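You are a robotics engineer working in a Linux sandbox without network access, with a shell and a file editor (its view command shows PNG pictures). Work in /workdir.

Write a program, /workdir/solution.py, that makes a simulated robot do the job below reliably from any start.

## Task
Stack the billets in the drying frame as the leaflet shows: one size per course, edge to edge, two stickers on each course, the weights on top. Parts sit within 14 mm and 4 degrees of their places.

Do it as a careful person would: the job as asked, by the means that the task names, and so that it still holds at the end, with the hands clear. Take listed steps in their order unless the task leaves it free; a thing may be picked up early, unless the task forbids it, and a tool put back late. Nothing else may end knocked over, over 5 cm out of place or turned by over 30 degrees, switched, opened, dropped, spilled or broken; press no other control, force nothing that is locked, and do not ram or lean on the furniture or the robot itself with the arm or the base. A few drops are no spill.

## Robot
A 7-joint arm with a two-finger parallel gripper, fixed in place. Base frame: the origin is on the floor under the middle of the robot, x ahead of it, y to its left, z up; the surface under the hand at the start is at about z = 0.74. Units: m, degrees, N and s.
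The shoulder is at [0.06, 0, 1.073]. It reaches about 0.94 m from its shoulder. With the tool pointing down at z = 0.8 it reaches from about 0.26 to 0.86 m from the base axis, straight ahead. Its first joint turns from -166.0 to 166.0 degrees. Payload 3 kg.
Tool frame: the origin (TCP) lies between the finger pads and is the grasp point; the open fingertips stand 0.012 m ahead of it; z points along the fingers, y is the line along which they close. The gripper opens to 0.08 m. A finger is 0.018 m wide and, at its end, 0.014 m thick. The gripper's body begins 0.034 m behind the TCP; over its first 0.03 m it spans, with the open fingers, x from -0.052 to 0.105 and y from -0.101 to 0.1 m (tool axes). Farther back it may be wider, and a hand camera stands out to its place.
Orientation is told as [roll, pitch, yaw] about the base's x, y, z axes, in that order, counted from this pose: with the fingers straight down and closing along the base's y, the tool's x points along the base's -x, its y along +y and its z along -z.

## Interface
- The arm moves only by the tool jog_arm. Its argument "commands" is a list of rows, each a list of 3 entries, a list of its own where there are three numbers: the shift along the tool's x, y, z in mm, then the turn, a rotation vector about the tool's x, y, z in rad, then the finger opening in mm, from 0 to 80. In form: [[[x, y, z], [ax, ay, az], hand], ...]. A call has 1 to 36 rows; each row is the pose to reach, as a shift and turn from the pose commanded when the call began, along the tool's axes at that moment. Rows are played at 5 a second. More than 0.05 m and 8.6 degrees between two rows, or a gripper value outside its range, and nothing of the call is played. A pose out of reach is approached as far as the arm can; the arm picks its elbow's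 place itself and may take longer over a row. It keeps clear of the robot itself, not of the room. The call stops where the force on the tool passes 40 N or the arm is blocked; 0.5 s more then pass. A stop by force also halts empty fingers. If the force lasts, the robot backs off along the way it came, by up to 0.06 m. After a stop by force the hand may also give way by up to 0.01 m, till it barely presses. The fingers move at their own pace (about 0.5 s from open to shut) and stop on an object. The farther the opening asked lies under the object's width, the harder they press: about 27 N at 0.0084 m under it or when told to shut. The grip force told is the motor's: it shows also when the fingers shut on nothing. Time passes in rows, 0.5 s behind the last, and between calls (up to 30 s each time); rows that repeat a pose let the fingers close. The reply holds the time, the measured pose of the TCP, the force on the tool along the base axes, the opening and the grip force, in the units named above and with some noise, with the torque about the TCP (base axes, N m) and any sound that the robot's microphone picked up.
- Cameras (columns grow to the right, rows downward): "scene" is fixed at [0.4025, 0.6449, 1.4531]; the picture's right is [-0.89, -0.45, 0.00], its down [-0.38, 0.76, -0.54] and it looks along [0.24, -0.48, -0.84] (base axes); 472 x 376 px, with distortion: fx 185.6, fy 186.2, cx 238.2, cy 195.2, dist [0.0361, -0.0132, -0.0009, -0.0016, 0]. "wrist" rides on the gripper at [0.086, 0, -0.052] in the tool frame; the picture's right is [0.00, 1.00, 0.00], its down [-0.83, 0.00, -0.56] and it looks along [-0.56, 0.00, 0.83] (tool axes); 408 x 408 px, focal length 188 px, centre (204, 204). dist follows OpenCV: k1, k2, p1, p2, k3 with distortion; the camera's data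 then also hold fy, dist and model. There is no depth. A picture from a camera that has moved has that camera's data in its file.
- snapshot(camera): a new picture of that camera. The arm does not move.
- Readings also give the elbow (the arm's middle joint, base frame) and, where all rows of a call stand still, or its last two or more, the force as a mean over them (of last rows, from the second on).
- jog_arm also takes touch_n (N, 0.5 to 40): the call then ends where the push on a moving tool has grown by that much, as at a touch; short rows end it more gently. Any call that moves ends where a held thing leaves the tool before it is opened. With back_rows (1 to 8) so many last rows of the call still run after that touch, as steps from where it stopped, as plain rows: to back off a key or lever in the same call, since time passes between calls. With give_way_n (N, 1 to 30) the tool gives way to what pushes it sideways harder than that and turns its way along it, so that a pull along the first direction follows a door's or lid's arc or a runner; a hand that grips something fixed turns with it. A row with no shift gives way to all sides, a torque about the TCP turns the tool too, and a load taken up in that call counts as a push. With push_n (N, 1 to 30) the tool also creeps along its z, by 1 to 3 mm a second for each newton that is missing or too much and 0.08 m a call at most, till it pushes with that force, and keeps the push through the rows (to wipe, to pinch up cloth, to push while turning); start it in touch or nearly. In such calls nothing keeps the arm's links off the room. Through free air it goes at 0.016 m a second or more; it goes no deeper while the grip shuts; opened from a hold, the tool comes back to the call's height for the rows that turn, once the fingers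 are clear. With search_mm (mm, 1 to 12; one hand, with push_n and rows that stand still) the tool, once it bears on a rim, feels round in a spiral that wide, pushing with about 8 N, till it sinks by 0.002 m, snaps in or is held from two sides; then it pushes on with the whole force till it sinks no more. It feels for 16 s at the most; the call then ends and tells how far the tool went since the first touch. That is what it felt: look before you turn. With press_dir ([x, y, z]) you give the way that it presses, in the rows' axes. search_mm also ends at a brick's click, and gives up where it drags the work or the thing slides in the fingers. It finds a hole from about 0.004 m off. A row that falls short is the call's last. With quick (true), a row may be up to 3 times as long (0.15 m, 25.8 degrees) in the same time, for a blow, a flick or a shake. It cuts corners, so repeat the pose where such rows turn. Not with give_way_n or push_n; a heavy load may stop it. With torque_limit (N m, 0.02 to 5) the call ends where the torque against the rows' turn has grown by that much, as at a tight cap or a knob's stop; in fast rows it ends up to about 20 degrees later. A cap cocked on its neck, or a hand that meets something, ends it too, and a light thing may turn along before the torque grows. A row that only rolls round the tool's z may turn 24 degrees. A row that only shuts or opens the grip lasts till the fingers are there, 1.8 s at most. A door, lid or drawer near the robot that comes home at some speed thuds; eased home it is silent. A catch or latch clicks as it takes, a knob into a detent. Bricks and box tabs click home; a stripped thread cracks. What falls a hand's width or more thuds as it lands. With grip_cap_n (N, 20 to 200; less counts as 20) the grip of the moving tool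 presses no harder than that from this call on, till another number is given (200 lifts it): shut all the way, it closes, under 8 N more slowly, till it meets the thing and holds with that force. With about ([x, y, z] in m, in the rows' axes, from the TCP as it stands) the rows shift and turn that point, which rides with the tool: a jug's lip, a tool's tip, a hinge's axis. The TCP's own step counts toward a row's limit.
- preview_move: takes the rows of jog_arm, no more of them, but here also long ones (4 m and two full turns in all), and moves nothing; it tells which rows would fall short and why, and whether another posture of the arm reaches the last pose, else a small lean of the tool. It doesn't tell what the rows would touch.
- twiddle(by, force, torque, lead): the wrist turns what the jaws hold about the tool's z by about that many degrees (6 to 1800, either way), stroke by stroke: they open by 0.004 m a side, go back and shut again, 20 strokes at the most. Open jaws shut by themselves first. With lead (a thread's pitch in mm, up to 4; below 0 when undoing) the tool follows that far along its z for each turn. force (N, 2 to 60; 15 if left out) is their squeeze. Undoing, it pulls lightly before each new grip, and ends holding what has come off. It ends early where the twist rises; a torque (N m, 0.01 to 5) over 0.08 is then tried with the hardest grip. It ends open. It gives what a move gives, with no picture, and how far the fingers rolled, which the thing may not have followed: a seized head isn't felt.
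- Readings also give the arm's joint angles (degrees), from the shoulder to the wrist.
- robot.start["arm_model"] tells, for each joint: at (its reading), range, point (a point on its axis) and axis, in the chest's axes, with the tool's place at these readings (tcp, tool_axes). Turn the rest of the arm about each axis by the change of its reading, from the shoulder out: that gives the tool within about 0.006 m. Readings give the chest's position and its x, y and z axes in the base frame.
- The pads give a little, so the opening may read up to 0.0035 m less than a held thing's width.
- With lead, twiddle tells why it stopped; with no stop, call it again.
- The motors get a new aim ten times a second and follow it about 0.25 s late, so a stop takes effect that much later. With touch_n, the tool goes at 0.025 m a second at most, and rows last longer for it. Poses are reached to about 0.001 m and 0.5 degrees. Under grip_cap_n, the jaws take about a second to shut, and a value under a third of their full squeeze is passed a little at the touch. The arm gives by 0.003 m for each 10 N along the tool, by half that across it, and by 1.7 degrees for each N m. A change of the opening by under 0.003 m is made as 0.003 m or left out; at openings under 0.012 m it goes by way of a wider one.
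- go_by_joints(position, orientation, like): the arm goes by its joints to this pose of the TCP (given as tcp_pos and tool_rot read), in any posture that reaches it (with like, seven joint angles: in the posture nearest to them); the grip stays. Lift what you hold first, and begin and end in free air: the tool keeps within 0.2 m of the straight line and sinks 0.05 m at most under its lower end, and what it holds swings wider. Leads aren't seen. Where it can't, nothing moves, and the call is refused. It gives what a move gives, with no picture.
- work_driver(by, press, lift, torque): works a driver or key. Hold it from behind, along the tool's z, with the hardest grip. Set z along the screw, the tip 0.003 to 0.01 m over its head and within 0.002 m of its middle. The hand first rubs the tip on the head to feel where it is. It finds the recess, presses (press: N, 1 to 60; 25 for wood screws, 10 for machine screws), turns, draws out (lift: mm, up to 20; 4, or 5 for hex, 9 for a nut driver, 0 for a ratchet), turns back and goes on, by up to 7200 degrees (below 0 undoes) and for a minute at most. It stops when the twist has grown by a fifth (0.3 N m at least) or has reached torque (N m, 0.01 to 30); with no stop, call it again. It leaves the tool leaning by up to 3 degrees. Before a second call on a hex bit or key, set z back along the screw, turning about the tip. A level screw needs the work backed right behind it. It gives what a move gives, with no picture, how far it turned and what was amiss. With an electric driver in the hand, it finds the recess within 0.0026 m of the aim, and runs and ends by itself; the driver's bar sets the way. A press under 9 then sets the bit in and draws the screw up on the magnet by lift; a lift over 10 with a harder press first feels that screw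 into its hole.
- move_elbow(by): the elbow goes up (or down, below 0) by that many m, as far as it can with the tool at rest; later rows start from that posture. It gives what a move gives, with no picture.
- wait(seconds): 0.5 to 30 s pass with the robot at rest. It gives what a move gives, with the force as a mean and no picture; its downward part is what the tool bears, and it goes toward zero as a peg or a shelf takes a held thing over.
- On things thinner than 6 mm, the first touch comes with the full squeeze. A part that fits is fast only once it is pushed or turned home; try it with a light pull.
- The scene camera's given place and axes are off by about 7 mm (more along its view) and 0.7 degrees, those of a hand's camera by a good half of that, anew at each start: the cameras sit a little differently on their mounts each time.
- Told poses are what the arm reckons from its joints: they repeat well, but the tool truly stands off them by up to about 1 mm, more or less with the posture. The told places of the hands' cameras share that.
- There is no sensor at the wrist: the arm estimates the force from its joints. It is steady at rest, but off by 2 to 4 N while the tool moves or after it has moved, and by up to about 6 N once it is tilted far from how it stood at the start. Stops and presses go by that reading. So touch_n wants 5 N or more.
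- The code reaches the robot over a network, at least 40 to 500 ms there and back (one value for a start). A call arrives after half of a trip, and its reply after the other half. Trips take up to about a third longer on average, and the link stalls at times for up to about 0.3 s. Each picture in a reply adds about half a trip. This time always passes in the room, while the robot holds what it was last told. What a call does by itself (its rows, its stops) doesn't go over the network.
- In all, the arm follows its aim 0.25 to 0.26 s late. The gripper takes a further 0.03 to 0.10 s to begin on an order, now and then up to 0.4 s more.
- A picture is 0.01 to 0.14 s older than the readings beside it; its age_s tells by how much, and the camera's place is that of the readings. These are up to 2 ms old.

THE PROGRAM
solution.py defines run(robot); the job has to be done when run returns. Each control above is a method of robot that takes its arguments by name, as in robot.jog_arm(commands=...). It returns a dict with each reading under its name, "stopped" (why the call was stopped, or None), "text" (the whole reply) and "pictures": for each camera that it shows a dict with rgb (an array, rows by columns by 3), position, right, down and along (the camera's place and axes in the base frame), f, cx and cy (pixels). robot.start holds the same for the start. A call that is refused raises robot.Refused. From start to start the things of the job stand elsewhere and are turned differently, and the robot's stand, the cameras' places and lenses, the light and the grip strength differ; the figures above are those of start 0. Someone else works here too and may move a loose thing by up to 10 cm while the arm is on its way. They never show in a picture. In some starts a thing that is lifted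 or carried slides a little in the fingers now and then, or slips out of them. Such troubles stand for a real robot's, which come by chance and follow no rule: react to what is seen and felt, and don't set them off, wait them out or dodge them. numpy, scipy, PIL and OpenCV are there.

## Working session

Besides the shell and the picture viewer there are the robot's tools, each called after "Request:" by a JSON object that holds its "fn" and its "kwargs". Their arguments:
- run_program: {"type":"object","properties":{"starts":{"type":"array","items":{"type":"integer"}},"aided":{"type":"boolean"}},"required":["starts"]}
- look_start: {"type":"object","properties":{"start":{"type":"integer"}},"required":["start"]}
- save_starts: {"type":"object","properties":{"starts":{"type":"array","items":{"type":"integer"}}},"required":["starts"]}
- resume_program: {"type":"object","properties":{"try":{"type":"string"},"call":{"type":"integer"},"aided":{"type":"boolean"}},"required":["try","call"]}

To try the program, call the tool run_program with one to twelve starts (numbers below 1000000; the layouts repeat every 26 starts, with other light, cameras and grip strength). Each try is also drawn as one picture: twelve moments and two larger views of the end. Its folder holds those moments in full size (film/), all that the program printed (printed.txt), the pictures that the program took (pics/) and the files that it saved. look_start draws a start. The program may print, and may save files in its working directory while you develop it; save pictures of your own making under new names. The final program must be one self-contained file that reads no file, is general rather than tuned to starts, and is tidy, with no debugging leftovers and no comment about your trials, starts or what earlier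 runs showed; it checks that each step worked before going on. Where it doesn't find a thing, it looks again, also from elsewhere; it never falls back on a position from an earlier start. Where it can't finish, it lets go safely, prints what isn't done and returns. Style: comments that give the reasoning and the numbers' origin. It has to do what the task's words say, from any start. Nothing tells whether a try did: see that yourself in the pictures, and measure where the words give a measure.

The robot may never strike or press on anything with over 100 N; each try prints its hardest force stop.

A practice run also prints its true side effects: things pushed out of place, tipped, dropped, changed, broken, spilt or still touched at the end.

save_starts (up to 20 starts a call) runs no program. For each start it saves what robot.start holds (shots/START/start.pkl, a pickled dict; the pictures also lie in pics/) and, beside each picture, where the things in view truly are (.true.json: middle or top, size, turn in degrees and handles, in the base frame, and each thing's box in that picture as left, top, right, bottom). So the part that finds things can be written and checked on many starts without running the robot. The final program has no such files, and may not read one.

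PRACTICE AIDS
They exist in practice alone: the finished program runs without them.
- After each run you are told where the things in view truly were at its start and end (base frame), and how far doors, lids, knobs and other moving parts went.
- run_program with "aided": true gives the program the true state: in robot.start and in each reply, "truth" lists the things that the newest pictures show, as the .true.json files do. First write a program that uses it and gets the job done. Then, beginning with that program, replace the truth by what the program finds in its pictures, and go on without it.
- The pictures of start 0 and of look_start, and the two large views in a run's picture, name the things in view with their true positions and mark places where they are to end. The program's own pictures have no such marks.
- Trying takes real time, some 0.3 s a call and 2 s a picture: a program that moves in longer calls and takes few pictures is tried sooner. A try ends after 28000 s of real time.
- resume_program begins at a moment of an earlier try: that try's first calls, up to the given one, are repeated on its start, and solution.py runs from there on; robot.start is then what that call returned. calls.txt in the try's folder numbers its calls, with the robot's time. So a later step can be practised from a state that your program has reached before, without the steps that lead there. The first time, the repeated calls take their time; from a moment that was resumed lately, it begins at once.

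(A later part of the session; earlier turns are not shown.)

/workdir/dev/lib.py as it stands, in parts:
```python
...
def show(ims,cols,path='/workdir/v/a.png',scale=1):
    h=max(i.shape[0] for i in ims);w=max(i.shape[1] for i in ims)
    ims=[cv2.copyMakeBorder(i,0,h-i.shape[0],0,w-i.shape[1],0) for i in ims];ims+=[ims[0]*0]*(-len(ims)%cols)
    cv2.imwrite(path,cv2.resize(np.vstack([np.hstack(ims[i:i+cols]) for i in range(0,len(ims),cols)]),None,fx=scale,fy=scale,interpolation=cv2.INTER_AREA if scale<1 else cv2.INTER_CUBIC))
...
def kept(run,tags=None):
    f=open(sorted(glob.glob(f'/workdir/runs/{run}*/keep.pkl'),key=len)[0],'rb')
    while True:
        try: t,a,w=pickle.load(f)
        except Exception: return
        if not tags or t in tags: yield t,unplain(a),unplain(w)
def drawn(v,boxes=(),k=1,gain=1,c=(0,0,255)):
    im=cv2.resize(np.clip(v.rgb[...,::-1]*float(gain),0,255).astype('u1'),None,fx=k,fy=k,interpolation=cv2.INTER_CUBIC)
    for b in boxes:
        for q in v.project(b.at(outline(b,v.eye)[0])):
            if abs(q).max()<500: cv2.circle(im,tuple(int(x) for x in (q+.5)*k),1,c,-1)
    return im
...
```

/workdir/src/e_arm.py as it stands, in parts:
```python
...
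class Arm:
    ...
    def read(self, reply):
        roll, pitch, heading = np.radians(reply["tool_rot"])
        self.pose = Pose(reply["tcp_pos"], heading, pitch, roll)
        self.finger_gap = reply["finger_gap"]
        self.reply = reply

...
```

```bash
cd /workdir && cat src/g_plan.py
```

```text
# --------------------------------------------------------------------------------- planning

RISE = 0.25 * UP  # the hand comes straight down to a part and leaves straight up
STILL = np.zeros(3)
SLACK = 0.003  # least room between an open finger and the part
SHOWING = np.radians(22)  # leaning this far, the camera sees the hole of a held weight
PITCHES = [0, SHOWING, *np.radians([7, 14, 30, 38, -7, -14])]  # at -21 degrees the camera meets the part
PRESS_PITCHES = np.radians([12, -12, 0, 25, -28, 38])  # and at -35 the bench


class Move(NamedTuple):
    """The hand, so far open, meets the part at `pose` and drags, carries or stacks it to `goal`."""
    action: str
    part: Box
    pose: Pose
    opening: float
    goal: Box = None

    @property
    def shift(self):
        """The hand's way along the bench."""
        return self.goal.centre - self.part.centre if self.action == "drag" else STILL

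    def room(self, boxes):
        """For each box, the room beyond the safe margin as the hand comes down, shifts and goes up."""
        legs = [(self.pose, RISE)]
        if self.shift.any():
            legs += [(self.pose, self.shift), (self.pose.shifted(self.shift), RISE)]
        return np.min([np.minimum(gaps(pose.fingers(self.opening), boxes, way) - 0.0015,
                                  gaps(pose.body(), boxes, way) - 0.005) for pose, way in legs], axis=0)

    def possible(self, fixed):
        ends = (self.pose, self.pose.at_height(CRUISE), self.pose.shifted(self.shift))
        return all(pose.reachable() for pose in ends) and self.room(fixed).min() > 0

    def for_part(self, part):
        """The same move for a part that lies elsewhere."""
        return self._replace(part=part, pose=self.pose.along_with(self.part, part))

    def put(self, goal, fixed):
        """This grip as it sets the part down at the goal, either way round; or None."""
        puts = [self.for_part(goal.facing(goal.yaw + half)) for half in (0, np.pi)]
        puts.sort(key=lambda put: abs(put.pose.polar()[3] - np.pi / 4))
        return next((put for put in puts if put.possible(fixed)), None)


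def grip_depth(part):
    """The tips go down beside a part as far as they are thin, and stay 2 mm off its bed."""
    return min(part.size[2] - 0.002, 0.017)


def level_with(part, spot, heading, pitch):
    """The pose over a spot that has the tips at their depth beside the part."""
    tips = part.top - grip_depth(part)
    x, y, _ = spot + direction(heading) * 0.006 * np.sin(pitch)
    return Pose((x, y, tips + TIP * np.cos(pitch) + 0.0095 * abs(np.sin(pitch))), heading, pitch)


def grips(part, fixed, pitches=PITCHES, offsets=(0, -0.5, 0.5, -1, 1)):
    """Ways to grip a part across its width and lift it, the plainest first."""
    if gap([part.grown(-0.003)], fixed, RISE) < 0:
        return
    # Off its middle a part turns in the pads at about 0.15 N m; the full offsets load them by 0.08.
    offsets = np.multiply(offsets, {"weight": 0.012, "sticker": 0.07}.get(part.kind, 0.055))
    for offset, pitch in sorted(itertools.product(offsets, pitches), key=lambda o: 12 * abs(o[0]) + abs(o[1])):
        for heading in (part.yaw, part.yaw + np.pi):
            pose = level_with(part, part.centre + direction(heading) * offset, heading, pitch)
            move = Move("carry", part, pose, part.size[1] + 2 * SLACK)
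            if move.possible(fixed):
                yield move


def pushes(part, shift, fixed):
    """Ways to shove a part with the back of a finger, which starts 6 mm from the middle of a side or end."""
    way = unit(shift)
    behind = abs(way @ part.axes) @ part.size / 2 + 0.006 + FINGER
    # Shut fingers are stiffer. Beside a post, only an open or leaning hand keeps the camera clear.
    for (pitch, offset), opening, side in itertools.product([(0, 0), (14, 0.008), (0, -0.02)], (0, OPEN), (1, -1)):
        heading = np.arctan2(way[1], way[0]) + side * np.pi / 2
        spot = part.centre - way * (behind + opening / 2) + direction(heading) * offset
        move = Move("drag", part, level_with(part, spot, heading, np.radians(pitch)), opening,
                    part.shifted(shift + 0.006 * way))
        if move.possible(fixed):
            yield move


def drags(part, shift, fixed):
    """Ways to shift a part with the fingertips pressed on its top: the pads grip better than the bench.

    Two open tips along the part keep it from turning. Lengthwise, shut tips near an end do as well.
    """
    across = unit(shift) @ part.axes[:, 1]
    touches = [(OPEN, offset, swing) for offset in (0, -0.03, 0.03) for swing in (90, -90)]
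    if abs(across) < 0.1:
        end = np.sign(shift @ part.axes[:, 0]) * (part.size[0] / 2 - 0.025)
        touches += itertools.product([0], (end, -end), range(0, 360, 45))
    for pitch, (opening, offset, swing) in itertools.product(PRESS_PITCHES, touches):
        hand = Pose((0, 0, 0), part.yaw + np.radians(swing), pitch)
        # The tips' lowest edge presses behind the part's middle line, so that the part does not roll.
        spot = part.point(offset, -0.003 * across, part.size[2] / 2)
        move = Move("drag", part, hand.shifted(spot - hand.point(-0.009 * np.sign(pitch), 0, TIP)), opening,
                    part.shifted(shift))
        if move.possible(fixed):
            yield move


def first(count, items):
    return list(itertools.islice(items, count))


class Planner:
    """Chooses the next move. Parts are moved aside or early only where the job calls for it."""

    def __init__(self, place, tried=()):
        self.place = place
        self.tried = tried
        self.places = places(place.frame)
        self.now = self.fixed(len(place.stack))
        self.at_end = self.fixed(len(self.places))

    def fixed(self, count):
        """All that stays where it is, with so many parts stacked. A course shifts as it is laid."""
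        return self.place.fixtures() + [box.grown((0.004, 0.012, 0)) for box in self.places[:count]]

    def next_move(self, landing, tried):
        """Rescues what the next part of the stack would hem in, else fetches that part.

        A move that has been tried may well fail again, so it is made only where no other serves.
        """
        loose = sorted(self.place.loose, key=lambda part: np.linalg.norm(part.centre - SHOULDER))
        after = self.fixed(len(self.place.stack) + 1)
        hemmed = [part for part in loose if not any(grips(part, self.at_end))]
        urgent = [part for part in hemmed if self.hardship(part, after) > min(self.hardship(part, self.now), 2)]
        wanted = sorted((part for part in loose if part.kind == landing.kind),
                        key=lambda part: (part not in urgent, part not in hemmed))
        planners = (Planner(self.place, tried), self)
        for part, planner in itertools.product(urgent, planners):
            move = planner.fetch([part], landing) if part in wanted[:1] else planner.put_aside(part)
            if move:
                return move
        return next(filter(None, (planner.fetch(wanted, landing) for planner in planners)), None)

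    def hardship(self, part, fixed):
        """0 if the part is easy to get, more for a longer drag first. Only wood drags easily."""
        for level, longest in enumerate((0 if part.kind == "weight" else 0.06, 0.11, 0.2)):
            if any(self.ways(part, fixed, longest)):
                return level
        return 3

    def shifts(self, part, fixed, longest):
        """Straight ways along which the part itself can slide, the shortest first."""
        for length in np.arange(0.03, longest, 0.025):
            for angle in np.radians([90, -90, 0, 180, 45, -45, 135, -135]):
                shift = length * direction(part.yaw + angle)
                if self.place.holds(part.shifted(shift)) and gap([part.grown(-0.003)], fixed, shift) > 0:
                    yield shift

    def untried(self, moves):
        return (move for move in moves if not any(map(move.pose.is_like, self.tried)))

    def ways(self, part, fixed, longest=0.2):
        """Lists of moves that end with a grip on the part, whatever other loose parts are in the way."""
        for grip in self.untried(grips(part, fixed)):
            yield [grip]
        for shift in self.shifts(part, fixed, longest):
            # A drag falls up to 12 mm short, and the grip has to work from there too.
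            then = [grip for grip in grips(part.shifted(shift), fixed, PITCHES[:3], [0])
                    if grip.for_part(grip.part.shifted(-0.012 * unit(shift))).possible(fixed)]
            for drag in first(2 if then else 0, self.untried(drags(part, shift, fixed))):
                yield from ([drag, grip] for grip in then)

    def detours(self, part):
        """Ways that take two drags."""
        for shift in self.shifts(part, self.now, 0.14):
            for drag in first(1, self.untried(drags(part, shift, self.now))):
                yield from ([drag, *way] for way in first(3, self.ways(drag.goal, self.now, 0.11)))

    def blockers(self, way, parts=None):
        """The loose parts, or those given, that are in this way."""
        others = [part for part in parts or self.place.loose if part is not way[0].part]
        room = way[-1].room(others)
        for drag in way[:-1]:
            room = np.min([room - 0.004, drag.room(others), gaps([drag.part.grown(-0.003)], others, drag.shift),
                           gaps([drag.goal], others) - 0.003], axis=0)
        return [part for part, left in zip(others, room) if left < 0]

    def stacks(self, grip, landing):
        """Whether this grip also serves to set the part down on the stack."""
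        # Each degree of lean brings 0.7 mm more of a held weight into view.
        shows = abs(grip.part.local(grip.pose.centre)[0]) < 0.004 + 0.04 * (grip.pose.pitch - SHOWING)
        return (shows or grip.part.kind != "weight") and grip.put(landing, self.place.fixtures())

    def fetch(self, parts, landing):
        """The first move towards stacking one of the parts: at once, after a drag, or with a new grip."""
        for longest, part in itertools.product((0, 0.11), parts):
            for way in self.ways(part, self.now, longest):
                if self.stacks(way[-1], landing) and not self.blockers(way):
                    return way[0] if len(way) > 1 else way[0]._replace(action="stack", goal=landing)
        return next(filter(None, map(self.put_aside, parts)), None)

    def put_aside(self, part, waiting=()):
        """The first move towards bringing the part to a good spot, clear of the ways that wait for it."""
        blocked, spots = {}, self.free_spots(part, waiting)
        others = [other for other in self.place.loose if other is not part]
        for way in self.ways(part, self.now) if any(self.ways(part, self.now)) else first(9, self.detours(part)):
            blockers = self.blockers(way)
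            if blockers:
                blocked.setdefault(tuple(blockers), way)
            elif len(way) > 1 and (spots or self.is_good(way[0].goal, others, waiting)):
                return way[0]
            elif len(way) == 1:
                for spot in spots:
                    if way[0].put(spot, self.now + others):
                        return way[0]._replace(goal=spot)
        for blockers in sorted(blocked, key=len)[:3 if len(waiting) < 2 else 0]:
            if not any(way[0].part in blockers for way in waiting):
                for blocker in blockers:
                    move = self.put_aside(blocker, [*waiting, blocked[blockers]])
                    if move:
                        return move
        return None

    def is_good(self, spot, others, waiting):
        """Whether a part could be stacked from this spot at any time, and would block no waiting way."""
        return (not any(self.blockers(way, [spot]) for way in waiting) and
                any(grips(spot, self.at_end + others, [0] if spot.kind in BILLETS else [SHOWING], [0])))

    def free_spots(self, part, waiting):
        """The best few good spots for the part."""
        place = self.place
        others = [other for other in place.loose if other is not part]
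        taken = footprints([*others, *[move.part for way in waiting for move in way], place.leaflet, *frame_pieces(place.frame), *self.places])
        free = cv2.distanceTransform((footprints([place.bench]) & ~taken).astype(np.uint8), cv2.DIST_L2, 5) * CELL
        radius, bearing, yaw = (grid.ravel() for grid in np.meshgrid(
            np.arange(0.3, 0.78, 0.02), np.arange(-1.8, 1.8, 0.012), place.bench.yaw + np.arange(12) * np.pi / 12))
        middles = SHOULDER[:2] + radius[:, None] * np.c_[np.cos(bearing), np.sin(bearing)]
        # The room round 11 points of the part's middle line.
        lines = np.linspace(-1, 1, 11)[:, None, None] * (part.size[0] - part.size[1]) / 2 * np.c_[np.cos(yaw), np.sin(yaw)]
        columns, rows = np.clip(to_cells(middles + lines).astype(int), 0, np.array(MAP_SHAPE[::-1]) - 1).T
        room = free[rows, columns] - part.size[1] / 2
        # A finger needs 21 mm beside the middle. Up to 35 mm all round is better, and so is a spot
        # within easy reach and away from the frame.
        from_frame = np.linalg.norm(middles - place.frame.centre[:2], axis=1)
        order = np.argsort(abs(radius - 0.45) - 20 * np.minimum(room.min(1), 0.035) - 4 * np.minimum(from_frame, 0.3))
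        order = order[(room[order, 5] > 0.021) & (room[order].min(1) > 0.008)]
        spots = (Box.lying(*middles[k], yaw[k], part.size, part.kind) for k in order[::len(order) // 200 + 1])
        return first(12, (spot for spot in spots if self.is_good(spot, others, waiting)))
```

```bash
cd /workdir && cat src/h_work.py; cat dev/devtools.py dev/build.py dev/lib.py dev/ed.py
```

```text
# ---------------------------------------------------------------------------------- stacking

COURSE_START = -POST_Y + POST[0] / 2 + 0.003  # a course is begun 3 mm from the posts on one side
PATIENCE = 24  # so many moves may pass with no part stacked; a failed one counts as four
FINGER_GAP = 0.018  # a billet is set down this far from its neighbour: a finger and its way to open


class Stacker(Workplace):
    """Carries out the planner's moves."""

    def __init__(self, robot):
        super().__init__(robot)
        self.tried = []  # the poses of all moves so far
        self.taken = None  # the grip by which the held part was picked up
        self.settled = False  # whether the top layer lies as it should

    def layer(self, kind):
        """The parts of this kind that lie uppermost in the stack."""
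        return list(itertools.takewhile(lambda part: part.kind == kind, self.stack[::-1]))[::-1]

    def across(self, part, y):
        """The shift across the frame that brings the part's middle to this y."""
        return self.frame.axes[:, 1] * (y - self.frame.local(part.centre)[1])

    def landing(self):
        """Where the next part is set down."""
        place = places(self.frame)[len(self.stack)]
        if place.kind in BILLETS:
            # A course starts at the posts, which leaves room for a finger beside its last billet.
            laid = len(self.layer(place.kind))
            y = COURSE_START + (laid + 0.5) * place.size[1] + (FINGER_GAP if laid else 0)
            return place.shifted(self.across(place, y))
        if place.kind == "sticker":
            # Over a bearer close to the robot the arm cannot fold enough, so the sticker lands farther in.
            inward = self.frame.axes[:, 0] * -np.sign(self.frame.local(place.centre)[0])
            spots = [place.shifted(by * inward) for by in np.arange(0, 0.1, 0.01)]
            return next((spot for spot in spots if Pose(spot.centre, spot.yaw).fold() > 0.195), place)
        return place

    def lower(self, goal):
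        """Goes straight down to the goal, by feel from where anything comes near. Returns how far it fell short."""
        arm = self.arm
        near = self.fixtures() + self.stack
        hand = goal.fingers(arm.finger_gap) + goal.body() + arm.carried(goal)
        free = next((up for up in np.arange(0.035, 0.25, 0.02)
                     if gap([box.shifted(up * UP) for box in hand], near, RISE) > 0.012), 0.25)
        if goal.centre[2] + free < arm.pose.centre[2] - 0.01:
            arm.line(goal.shifted(free * UP))
        elif np.linalg.norm((goal.centre - arm.pose.centre)[:2]) > 0.0007:
            arm.line(goal.at_height(arm.pose.centre[2]))
        # The force reading wanders by up to 4 N as the arm moves, so only a second stop counts.
        for _ in range(2):
            if not arm.feel(goal, force=8, step=0.004):
                return 0
            note(" STOP", (arm.pose.centre - goal.centre) * 1e3, arm.reply["wrist_force"], arm.reply["moment"])  # DEV
        return arm.pose.centre[2] - goal.centre[2]

    def touch_down(self, pose, above):
        """Lowers the hand till it bears on something. Returns whether that is at the pose, or at most so far above.

        Stretched out, the arm gives by 1 mm for each newton, so it aims 11 mm deeper.
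        """
        arm = self.arm
        return (self.lower(pose.shifted(above * UP)) < 0.002 and arm.feel(pose.shifted(-0.011 * UP), step=0.0015)
                and arm.pose.centre[2] > pose.centre[2] - 0.005)

    def lift(self):
        """Goes straight up. The first 30 mm are slow, and end whatever press the arm still holds."""
        arm = self.arm
        if arm.pose.centre[2] < CRUISE - 0.04:
            stopped = arm.jog([arm.pose.shifted(up * UP) for up in (0.004, 0.012, 0.022, 0.03)])
            if stopped:
                raise Trouble(stopped)
        arm.line(arm.pose.at_height(max(CRUISE, arm.pose.centre[2])))

    def locate(self, move, least):
        """The move for its part as it is seen now."""
        others = self.all_but([move.part])
        view = self.look()
        seen, hits = refit([view], move.part, others, (8, 4, 2.5))
        keep("locate", view, move.part, others)  # DEV
        note(" see", (move.part.local(seen.centre) * 1e3)[:2], np.degrees(wrap(seen.yaw - move.part.yaw)), hits)  # DEV
        if hits < least:
            raise Trouble(f"a {move.part.kind} is not where it was")
        self.loose[self.loose.index(move.part)] = seen
        return move.for_part(seen)

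    def approach(self, move):
        """Brings the hand just over the part. It looks from high up and, as things get moved, again from close by."""
        self.arm.opening = OPEN
        self.travel(move.pose.at_height(CRUISE))
        move = self.locate(move, 0.6)
        if self.lower(move.pose.shifted(0.08 * UP)):
            raise Trouble("the hand met something over the part")
        return self.locate(move, 0.3)

    def pick(self, move):
        move = self.approach(move)
        arm, width = self.arm, move.part.size[1]
        around = [part for part in self.loose if part is not move.part] + self.stack + self.fixtures()
        arm.set_opening(width + 2 * np.clip(gap(move.pose.fingers(width), around, RISE) / 2, SLACK, 0.008))
        short = self.lower(move.pose)
        if short > grip_depth(move.part) - 0.009:  # less than half a pad is no safe hold
            raise Trouble("the hand came down on something")
        move = move._replace(pose=move.pose.shifted(short * UP))
        arm.set_opening(0)
        note(" grip", arm.finger_gap * 1e3, arm.reply["gripper_force"])  # DEV
        if not -0.0035 < arm.finger_gap - width < 0.002:
            raise Trouble(f"the fingers did not close on the {move.part.kind}")
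        self.loose.remove(move.part)
        arm.take(move.part)
        self.taken = move
        self.lift()
        return move

    def take_over(self, move, fixed):
        """Picks the part up and brings it high over its goal. Returns the pose that sets it down."""
        put = self.pick(move).put(move.goal, fixed + self.loose)
        if not put:
            raise Trouble("the hold does not serve to set the part down")
        self.travel(put.pose.at_height(CRUISE))
        return put.pose

    def let_go(self):
        self.arm.held = None
        self.arm.set_opening(self.arm.finger_gap + 0.005)

    def set_down(self, pose):
        """Lowers the held part till it rests and lets go. It may have slid 13 mm in the grip."""
        if not self.touch_down(pose, 0.013):
            raise Trouble("the part did not come to rest where it should")
        note(" down", (self.arm.pose.centre - pose.centre) * 1e3)  # DEV
        self.let_go()

    def carry(self, move):
        self.set_down(self.take_over(move, self.fixtures() + self.stack))
        self.loose.append(move.goal)
        self.lift()

    def drag(self, move):
        arm, shift = self.arm, move.shift
        move = self.approach(move)
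        arm.set_opening(move.opening)
        if not self.touch_down(move.pose, 0.004):
            raise Trouble(f"the fingers did not meet the {move.part.kind}'s top")
        note(" top", (arm.pose.centre - move.pose.centre) * 1e3)  # DEV
        start, count = arm.pose, int(np.linalg.norm(shift) / 0.0065) + 1
        path = [start] * 4 + [start.shifted(shift * k / count) for k in range(1, count + 1)]
        arm.jog(path[:34] + path[-1:] * 2, push_n=18 if move.part.kind == "weight" else 8,
                press_dir=(-UP @ start.axes).tolist())
        note(" dragged", (arm.pose.centre - start.centre - shift) * 1e3, arm.reply["wrist_force"], arm.reply["stopped"])  # DEV
        self.loose[self.loose.index(move.part)] = move.part.shifted((arm.pose.centre - start.centre) * (1, 1, 0))
        self.lift()

    def push(self, parts, shift):
        """Shoves the first of these stacked parts, and with it the others, which lie against it."""
        if np.linalg.norm(shift) < 0.002:
            return
        arm, kind = self.arm, parts[0].kind
        moves = list(pushes(parts[0], shift, self.room() + frame_posts(self.frame)))
        if not moves and np.linalg.norm(shift) < 0.01:  # 14 mm are allowed
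            return
        if not moves:
            raise Trouble(f"there is no room to push the {kind}")
        move = min(moves, key=lambda move: (sum(move.pose.is_like(pose) for pose in self.tried), move.pose.fold() < 0.215))
        self.tried.append(move.pose)
        arm.opening = move.opening
        self.travel(move.pose.at_height(CRUISE))
        if self.lower(move.pose) > 0.003:
            raise Trouble("a finger came down on the stack")
        # A full course slides at 5 N and the frame at 20 N.
        end = move.pose.shifted(move.shift)
        arm.feel(end, force=12, step=0.002)
        short = (end.centre - arm.pose.centre) @ unit(shift)
        note(" push", short * 1e3, np.array(arm.reply["wrist_force"]) @ unit(shift), bool(arm.reply["stopped"]))  # DEV
        arm.line(arm.pose.shifted(-0.004 * unit(shift)))
        self.lift()
        if short > 0.003:
            raise Trouble(f"the {kind} would not slide")
        self.stack = [part.shifted(shift) if part in parts else part for part in self.stack]

    def close_course(self, kind):
        """Pushes the last billet up to its neighbour, and a full course to the middle of the frame."""
        course, width = self.layer(kind), SIZES[kind][1]
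        self.push(course[-1:], self.across(course[-1], self.frame.local(course[0].centre)[1] + (len(course) - 1) * width))
        if len(course) == dict(LAYERS)[kind]:
            course = self.layer(kind)
            self.push(course, self.across(course[0], (1 - len(course)) / 2 * width))

    def inspect_course(self, kind):
        """Looks at the full course from above, and pushes in a billet that stands out at an end."""
        course, arm = self.layer(kind), self.arm
        arm.opening = OPEN
        # Leaning by 12 degrees and looking along the billets, the camera has both their ends in view.
        poses = [Pose((*self.frame.centre[:2], 1.0), self.frame.yaw + half, np.radians(12)) for half in (0, np.pi)]
        self.travel(min(poses, key=lambda pose: (not pose.reachable(), abs(pose.polar()[3] - np.pi / 4))))
        view = self.look()
        seen, hits = measure_course(view, course, self.all_but(course))
        keep("course", view, course[0], self.stack); note(" course", hits, [np.round(b.local(a.centre)[:2] * 1e3).astype(int) for a, b in zip(seen, course)]); true(course)  # DEV
        for billet, actual in zip(course, seen):
            along = billet.local(actual.centre)[0]
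            if hits > 0.6 and abs(along) > 0.009:  # 14 mm are allowed, and the picture is good to 3
                off = billet.shifted(along * billet.axes[:, 0])
                self.stack[self.stack.index(billet)] = off
                self.push([off], billet.centre - off.centre)

    def settle(self):
        """Brings the top layer from where its parts were set down to where they belong."""
        last = self.stack[-1]
        if last.kind == "sticker":
            self.push([last], places(self.frame)[len(self.stack) - 1].centre - last.centre)
        elif last.kind in BILLETS:
            self.close_course(last.kind)
            if len(self.layer(last.kind)) == dict(LAYERS)[last.kind]:
                self.inspect_course(last.kind)

    def check_frame(self, view):
        """The frame stands loose on the bench too. The held part hides it in some pictures."""
        arm = self.arm
        others = [part.grown(0.004) for part in arm.carried(arm.pose) + self.stack] + self.loose + self.rims()
        seen, misses = refit_frame([view], self.frame, others)
        keep("held", view, arm.carried(arm.pose)[0], self.stack); true(arm.carried(arm.pose))  # DEV
        if len(misses) > 30 and (hit_share(misses) < 0.8 or moved(self.frame, seen) > 0.004): note(" frame?", len(misses), hit_share(misses), moved(self.frame, seen) * 1e3)  # DEV
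        if len(misses) > 30 and (hit_share(misses) < 0.5 or moved(self.frame, seen) > 0.008):
            raise Trouble("the frame is not where it was")

    def thread(self, pose, weight):
        """Lowers the held weight over its two posts, 30 mm deep with 1.5 mm of play, and lets go."""
        arm = self.arm
        arm.line(pose.shifted(0.045 * UP))
        arm.feel(pose.shifted(-0.005 * UP), force=9, step=0.002)
        for _ in range(2):
            note(" thread", (arm.pose.centre - pose.centre) @ weight.axes * 1e3)  # DEV
            if arm.pose.centre[2] > pose.centre[2] + 0.004:
                arm.jog([arm.pose] * 3, push_n=11, search_mm=6, press_dir=(-UP @ arm.pose.axes).tolist())
        short = arm.pose.centre[2] - pose.centre[2]
        if short > 0.024:
            raise Trouble("the weight's holes did not find the posts")
        self.let_go()
        if short > 0.004:
            # It hung lower in the grip, or stuck and has slid home now. Shut tips feel for its top.
            self.lift()
            arm.set_opening(0)
            high = self.lower(pose.shifted((grip_depth(weight) + 0.002) * UP))
            note(" high", short * 1e3, high * 1e3)  # DEV
            if high > 0.003:
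                self.lift()
                arm.set_opening(weight.size[1] + 0.016)
                self.lower(pose.shifted(high * UP))
                arm.set_opening(0)
                arm.take(weight.shifted(high * UP))
                raise Trouble("the weight did not slide down the posts")

    def stack_part(self, move):
        arm, landing = self.arm, move.goal
        pose = self.take_over(move, self.fixtures())
        view = self.look()
        self.check_frame(view)
        if landing.kind in BILLETS:
            # Past the post tops it keeps 8 mm farther from them than where it lands.
            inward = -0.008 * np.sign(self.frame.local(landing.centre)[1]) * self.frame.axes[:, 1]
            if self.lower(pose.shifted(inward + 0.028 * UP)):
                raise Trouble("the billet met something over the stack")
        if landing.kind == "weight":
            # Tilted, it would jam on one post; and the search for the posts reaches some 6 mm.
            tilt, off = measure_held(view, *arm.carried(arm.pose))
            if tilt > np.radians(3) or off > 0.008:
                raise Trouble("the weight sits badly in the fingers")
            self.thread(pose, landing)
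        else:
            self.set_down(pose)
        self.stack.append(landing)
        self.settled = False
        self.lift()
        if landing.kind not in BILLETS: keep("placed", self.look(), landing, self.stack); true([landing])  # DEV

    def step(self):
        if self.stack and not self.settled:
            self.settle()
        self.settled = True
        landing = self.landing()
        move = Planner(self).next_move(landing, self.tried)
        if not move:
            raise Trouble(f"no {landing.kind} was found that the hand can get at")
        note(len(self.stack), move.action, move.part.kind[:3], tuple(int(v * 1e3) for v in move.part.centre[:2]), round(np.degrees(move.pose.pitch)), "t%d" % self.arm.reply["clock"])  # DEV
        self.tried.append(move.pose)
        {"drag": self.drag, "carry": self.carry, "stack": self.stack_part}[move.action](move)

    def free_hand(self):
        """Lifts the hand clear, and puts a held part back where it came from."""
        arm = self.arm
        if not arm.held and arm.finger_gap > arm.opening + 0.003:
            self.let_go()
        self.lift()
        if arm.held:
            self.travel(self.taken.pose.at_height(CRUISE))
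            self.lower(self.taken.pose.shifted(-0.002 * UP))
            self.let_go()
            self.lift()
        arm.opening = OPEN

    def work(self):
        """Stacks part by part. After any trouble it frees the hand and maps the bench anew."""
        total, mapped, patience = sum(count for _, count in LAYERS), False, PATIENCE
        while len(self.stack) < total and patience > 0:
            stacked = len(self.stack)
            try:
                if not mapped:
                    self.free_hand()
                    self.survey()
                    mapped = True
                self.step()
                patience = PATIENCE if len(self.stack) > stacked else patience - 1
            except (Trouble, self.robot.Refused) as trouble:
                print(f"Looking again: {trouble}")
                note("TROUBLE", str(trouble)[:60], self.arm.pose.centre * 1e3, self.arm.reply["wrist_force"], self.arm.reply["clock"], [k[:90] for k in self.arm.reply["text"].split("\n") if "heard" in k or "sound" in k or "reach" in k])  # DEV
                mapped, patience = False, patience - 4
        if len(self.stack) == total:
            print("The stack is complete.")
            return
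        with contextlib.suppress(Trouble, self.robot.Refused):
            self.free_hand()
        left = [kind for kind, count in LAYERS for _ in range(count)][len(self.stack):]
        print("Not done. Still to be stacked:", dict(Counter(left)))


def run(robot):
    Stacker(robot).work()
import pickle
def _f(x):
    if isinstance(x,(float,np.floating)): return ('%.2f'%x if abs(x)<1 else '%.1f'%x)
    if isinstance(x,(np.ndarray,list,tuple)): return '('+' '.join(_f(y) for y in x)+')'
    return str(x)
_LOG=open('log.txt','w')
def note(*a):
    s=' '.join(map(_f,a));_LOG.write(s if s.startswith(' ') else '\n'+s);_LOG.flush()
def _plain(x):
    if isinstance(x,View): return ('view',x._pic,x.opening,x._mount)
    if isinstance(x,Box): return ('box',x.centre,x.axes,x.size,x.kind)
    if isinstance(x,(list,tuple)): return [_plain(y) for y in x]
    return x
_KEEP=open('keep.pkl','wb')
def keep(tag,*a):
    w=_W[0];pickle.dump((tag,_plain(a),_plain([w.frame,w.bench,w.leaflet,w.loose])),_KEEP);_KEEP.flush()
_W=[]
_vi=View.__init__
def _init(self,picture,opening,mount): self._pic=picture;_vi(self,picture,opening,mount)
View.__init__=_init
_sm=View.set_mount
def _set(self,m): self._mount=np.array(m);_sm(self,m)
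View.set_mount=_set
_wi=Workplace.__init__
def _winit(self,robot): _W.append(self);_wi(self,robot)
Workplace.__init__=_winit

_TRUTH=[None]
def _look(self):
    r=self.robot.snapshot(camera="wrist");_TRUTH[0]=r.get('truth')
    return View(r["pictures"]["wrist"], self.arm.finger_gap, self.mount)
Workplace.look=_look
def true(boxes):
    if not _TRUTH[0]: return
    for b in boxes:
        T=[t for t in _TRUTH[0] if t['name'].endswith(b.kind)]
        t=min(T,key=lambda t:np.linalg.norm(t['centre']-b.centre),default=None)
        if t and np.linalg.norm(t['centre']-b.centre)<.04: note(' T',tuple(int(round(v*1e3)) for v in b.local(np.array(t['centre']))),int(round(np.degrees(wrap(np.radians(t['yaw']+90)-b.yaw,np.pi)))))
import sys,glob
s=''.join(open(f).read() for f in sorted(glob.glob('/workdir/src/*.py')))
for extra in sys.argv[1:]: s+='\n\n'+open(extra).read()
open('/workdir/solution.py','w').write(s)
import glob,pickle,time,sys
for f in sorted(glob.glob('/workdir/src/*.py')): exec(compile(open(f).read(),f,'exec'))
def load(n): return pickle.load(open(sorted(glob.glob(f'/workdir/runs/*_start{n}/survey.pkl'))[-1],'rb'))
STARTS=[0,2,4,5,6,7,12,13,16,17,19,23]
def tbox(t):
    s=t['size'];return Box(t['centre'],turn('z',np.radians(t['yaw']+90)),(s[1],s[0],s[2]),t['name'].replace('short ',''))
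def show(ims,cols,path='/workdir/v/a.png',scale=1):
    h=max(i.shape[0] for i in ims);w=max(i.shape[1] for i in ims)
    ims=[cv2.copyMakeBorder(i,0,h-i.shape[0],0,w-i.shape[1],0) for i in ims];ims+=[ims[0]*0]*(-len(ims)%cols)
    cv2.imwrite(path,cv2.resize(np.vstack([np.hstack(ims[i:i+cols]) for i in range(0,len(ims),cols)]),None,fx=scale,fy=scale,interpolation=cv2.INTER_AREA if scale<1 else cv2.INTER_CUBIC))
def col(m,lo,hi):
    o=cv2.applyColorMap(np.clip((np.nan_to_num(m)-lo)/(hi-lo)*255,0,255).astype('u1'),cv2.COLORMAP_TURBO);o[np.isnan(m)]=0;return o
def world(n,cls=None):
    d=pickle.load(open('/workdir/dev/worlds.pkl','rb'))[n];cls=cls or Workplace;w=cls.__new__(cls)
    w.bench,w.leaflet,w.frame=[Box(*d[k]) for k in('bench','leaflet','frame')];w.loose=[Box(*p) for p in d['loose']];w.mount=d['mount'];return w
def sketch(w,extra=(),S=300,title=''):
    im=np.full((int(1.1*S),int(1.55*S),3),255,'u1');b=w.bench
    px=lambda P:(np.c_[.775-b.local(P)[:,1],.45-b.local(P)[:,0]]*S*8).astype('i4')
    def dr(x,c,f=True):
        h=cv2.convexHull(px(x.corners()));cv2.fillConvexPoly(im,h,c,cv2.LINE_AA,3) if f else cv2.polylines(im,[h],True,c,1,cv2.LINE_AA,3)
    dr(b,(240,215,190));dr(w.leaflet,(200,200,200))
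    for x in frame_pieces(w.frame): dr(x,(0,190,230) if x.size[2]>.02 else (150,230,250))
    C={'square billet':(60,60,200),'narrow billet':(60,160,60),'wide billet':(200,90,60),'sticker':(170,60,170),'weight':(0,0,0)}
    for x in w.loose: dr(x,C[x.kind])
    cv2.circle(im,tuple(int(v) for v in px(SHOULDER[None])[0]),int(.793*S*8),(120,120,120),1,cv2.LINE_AA,3)
    for x,c in extra: dr(x,c,False)
    cv2.putText(im,title,(3,18),0,.6,(0,0,0),2);return im
def note(*a): pass
def keep(*a): pass
def unplain(x):
    if isinstance(x,tuple) and x and isinstance(x[0],str) and x[0]=='view': v=View(*x[1:]);v.rgb=x[1]['rgb'];return v
    if isinstance(x,tuple) and x and isinstance(x[0],str) and x[0]=='box': return Box(*x[1:])
    if isinstance(x,list): return [unplain(y) for y in x]
    return x
def kept(run,tags=None):
    f=open(sorted(glob.glob(f'/workdir/runs/{run}*/keep.pkl'),key=len)[0],'rb')
    while True:
        try: t,a,w=pickle.load(f)
        except Exception: return
        if not tags or t in tags: yield t,unplain(a),unplain(w)
def drawn(v,boxes=(),k=1,gain=1,c=(0,0,255)):
    im=cv2.resize(np.clip(v.rgb[...,::-1]*float(gain),0,255).astype('u1'),None,fx=k,fy=k,interpolation=cv2.INTER_CUBIC)
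    for b in boxes:
        for q in v.project(b.at(outline(b,v.eye)[0])):
            if abs(q).max()<500: cv2.circle(im,tuple(int(x) for x in (q+.5)*k),1,c,-1)
    return im
def true(*a): pass
def edit(f,*pairs):
    f='/workdir/src/'+f;s=open(f).read()
    for a,b in pairs:
        if isinstance(a,tuple): a=s[s.index(a[0]):s.index(a[1],s.index(a[0])) if a[1] else None]
        assert s.count(a)==1,(s.count(a),a)
        s=s.replace(a,b)
    open(f,'w').write(s)
```

```bash
cd /workdir && ls runs | tail -15; for s in 32 51; do echo == $s; grep -n "TROUBLE" -B3 runs/033_*start$s/log.txt | cut -c1-330 | head -60; done
```

```text
030_start3
031_start3
032_start3
033_start32
033_start34
033_start35
033_start36
033_start37
033_start40
033_start41
033_start42
033_start46
033_start47
033_start48
033_start51
== 32
1- frame 0.93
2-survey {} ()
3-0 carry wei (645 415) 7 t80 see (0.17 -0.65) -0.01 0.94 see (0.89 -0.08) 0.01 1.0 grip 24.8 25.7
4:TROUBLE the part slipped out of the fingers (645.8 415.9 785.1) (-0.10 -0.40 0.80) 122.8 () frame 0.93
--
6-0 carry wei (645 415) -7 t197 see (-0.69 -0.93) -0.02 0.90 see (-0.21 -0.37) 0.06 1.0 grip 24.8 26.0 down (0.14 0.02 -0.26)
7-0 drag wei (704 436) 0 t254 see (0.08 -1.0) 0.11 1.0 see (0.26 0.34) -0.06 1.0 top (0.28 0.06 0.70) dragged (3.7 3.8 0.10) (5.1 4.1 18.2) None
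8-0 carry wei (687 419) 0 t289 see (0.45 3.3) -0.25 0.88 see (-0.91 -0.65) 0.10 1.0 grip 24.8 26.0
9:TROUBLE the part slipped out of the fingers (685.4 416.7 898.4) (-0.80 -1.9 -0.50) 314.8 () frame 0.93
--
27-13 stack wid (77 573) 0 t1407 see (0.21 0.10) 0.13 1.0 see (-2.2 -0.04) -0.05 1.0 grip 57.7 26.3 T (2 1 -1) 0 down (0.26 -0.19 0.20)
28-14 stack wid (669 -10) 0 t1461 see (0.26 0.25) 0.06 1.0 see (-1.4 -0.06) 0.04 0.99 grip 57.7 25.9 down (0.36 0.38 0.20) push 0.50 0.85 False
29-15 drag wid (308 362) -12 t1526 see (-0.22 -1.3) 0.16 1.0 see (1.7 -0.11) -0.12 0.96 top (0.28 0.20 -0.29) dragged (-0.26 -0.14 -0.30) (1.1 -6.2 9.7) None
30:TROUBLE the arm fell short (272.4 394.3 976.8) (0.20 -2.7 -1.6) 1562.1 (out of reach, approached as far as the arm can: row 7 (row 7: the arm would meet the robot)
31:TROUBLE the arm fell short (272.4 394.3 977.0) (0.20 -2.6 -1.6) 1563.2 (out of reach, approached as far as the arm can: row 1 (row 1: the arm would meet the robot)
32:TROUBLE the arm fell short (272.4 394.3 977.0) (0.10 -2.6 -1.6) 1564.4 (out of reach, approached as far as the arm can: row 2 (row 2: the arm would meet the robot)
33:TROUBLE the arm fell short (272.4 394.3 977.0) (0.10 -2.6 -1.6) 1565.7 (out of reach, approached as far as the arm can: row 2 (row 2: the arm would meet the robot)
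34:TROUBLE the arm fell short (272.4 394.3 977.0) (0.20 -2.6 -1.6) 1566.9 (out of reach, approached as far as the arm can: row 2 (row 2: the arm would meet the robot)
35:TROUBLE the arm fell short (272.4 394.3 977.0) (0.10 -2.5 -1.6) 1568.2 (out of reach, approached as far as the arm can: row 2 (row 2: the arm would meet the robot)
== 51
26-18 stack wei (543 478) 22 t1243 see (0.28 -1.1) 0.21 1.0 see (-0.47 0.59) -0.08 0.66 grip 24.8 42.9 held (5.7 -0.66) (0.86 0.33) 100.6 thread (0.26 0.50 2.8) thread (0.26 0.50 2.8)
27-19 drag wei (530 615) 12 t1277 see (-0.49 1.4) 0.07 0.84 see (0.42 0.79) 0.00 0.97 top (0.41 0.10 0.21) dragged (2.7 2.8 -0.20) (6.4 2.3 17.8) None
28-19 stack wei (511 601) 22 t1301 see (-0.17 -1.2) -1.2 1.0 see (0.10 -0.23) 0.10 0.89 grip 24.8 43.1 held (-12.4 1.6) (-9.4 1.3) 102.0
29:TROUBLE the weight sits badly in the fingers (223.0 253.1 990.7) (2.1 -2.5 -2.9) 1336.4 () frame (-0.08 -0.02) -0.03 60 1.0
30-survey {} ()
31-19 stack wei (510 600) 22 t1413 see (-0.01 0.51) -0.06 1.0 see (0.15 0.01) 0.17 0.90 grip 24.8 43.3 held (-11.7 -1.8) (9.4 1.0) 102.4
32:TROUBLE the weight sits badly in the fingers (222.5 252.2 988.6) (1.4 -1.0 -5.4) 1440.3 ()
33:TROUBLE the part slipped out of the fingers (472.5 563.8 990.6) (1.9 -2.0 3.3) 1445.0 (heard: thud) frame (-0.04 0.09) 0.01 58 1.0
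34-survey {} ()
35-19 stack wei (451 535) 30 t1502 see (0.07 -0.55) 0.06 1.0 see (-0.44 0.05) 0.02 0.85 grip 24.8 43.0 held (-15.9 1.2) (-12.6 1.0) 104.8
36:TROUBLE the weight sits badly in the fingers (222.5 253.5 991.4) (2.7 -1.2 -5.4) 1529.3 (out of reach, approached as far as the arm can: row 1) frame (0.11 -0.01) -0.02 59 1.0
37-survey {} ()
38-19 stack wei (451 535) 30 t1600 see (-0.45 -0.65) 0.25 1.0 see (-0.28 0.10) -0.24 0.75 grip 24.8 43.1 held (-20.0 2.7) (-15.7 1.9) 108.0
39:TROUBLE the weight sits badly in the fingers (219.4 256.3 989.6) (1.7 -1.6 -3.3) 1626.6 (out of reach, approached as far as the arm can: row 1) frame (-0.08 0.03) -0.00 58 1.0
40-survey {} ()
41-19 stack wei (451 535) 38 t1697 see (-0.49 -0.64) -0.08 1.0 see (-0.47 0.01) 0.27 0.88 grip 24.8 42.8 held (-3.1 0.71) (-4.0 0.29) 101.0
42:TROUBLE the weight sits badly in the fingers (221.7 254.1 990.0) (1.5 0.20 -3.8) 1724.6 (out of reach, approached as far as the arm can: row 1)
```

```bash
cd /workdir && cat > dev/t20.py <<'E'
exec(open('/workdir/dev/lib.py').read())
ims=[]
for t,a,w in kept('033_*start51',['held']):
    v,b,stack=a
    if b.kind=='weight':
        ims.append(drawn(v,[b],2,1.6))
print(len(ims))
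show(ims[:6],3,scale=.7)
E
python dev/t20.py
```

```text
6
```

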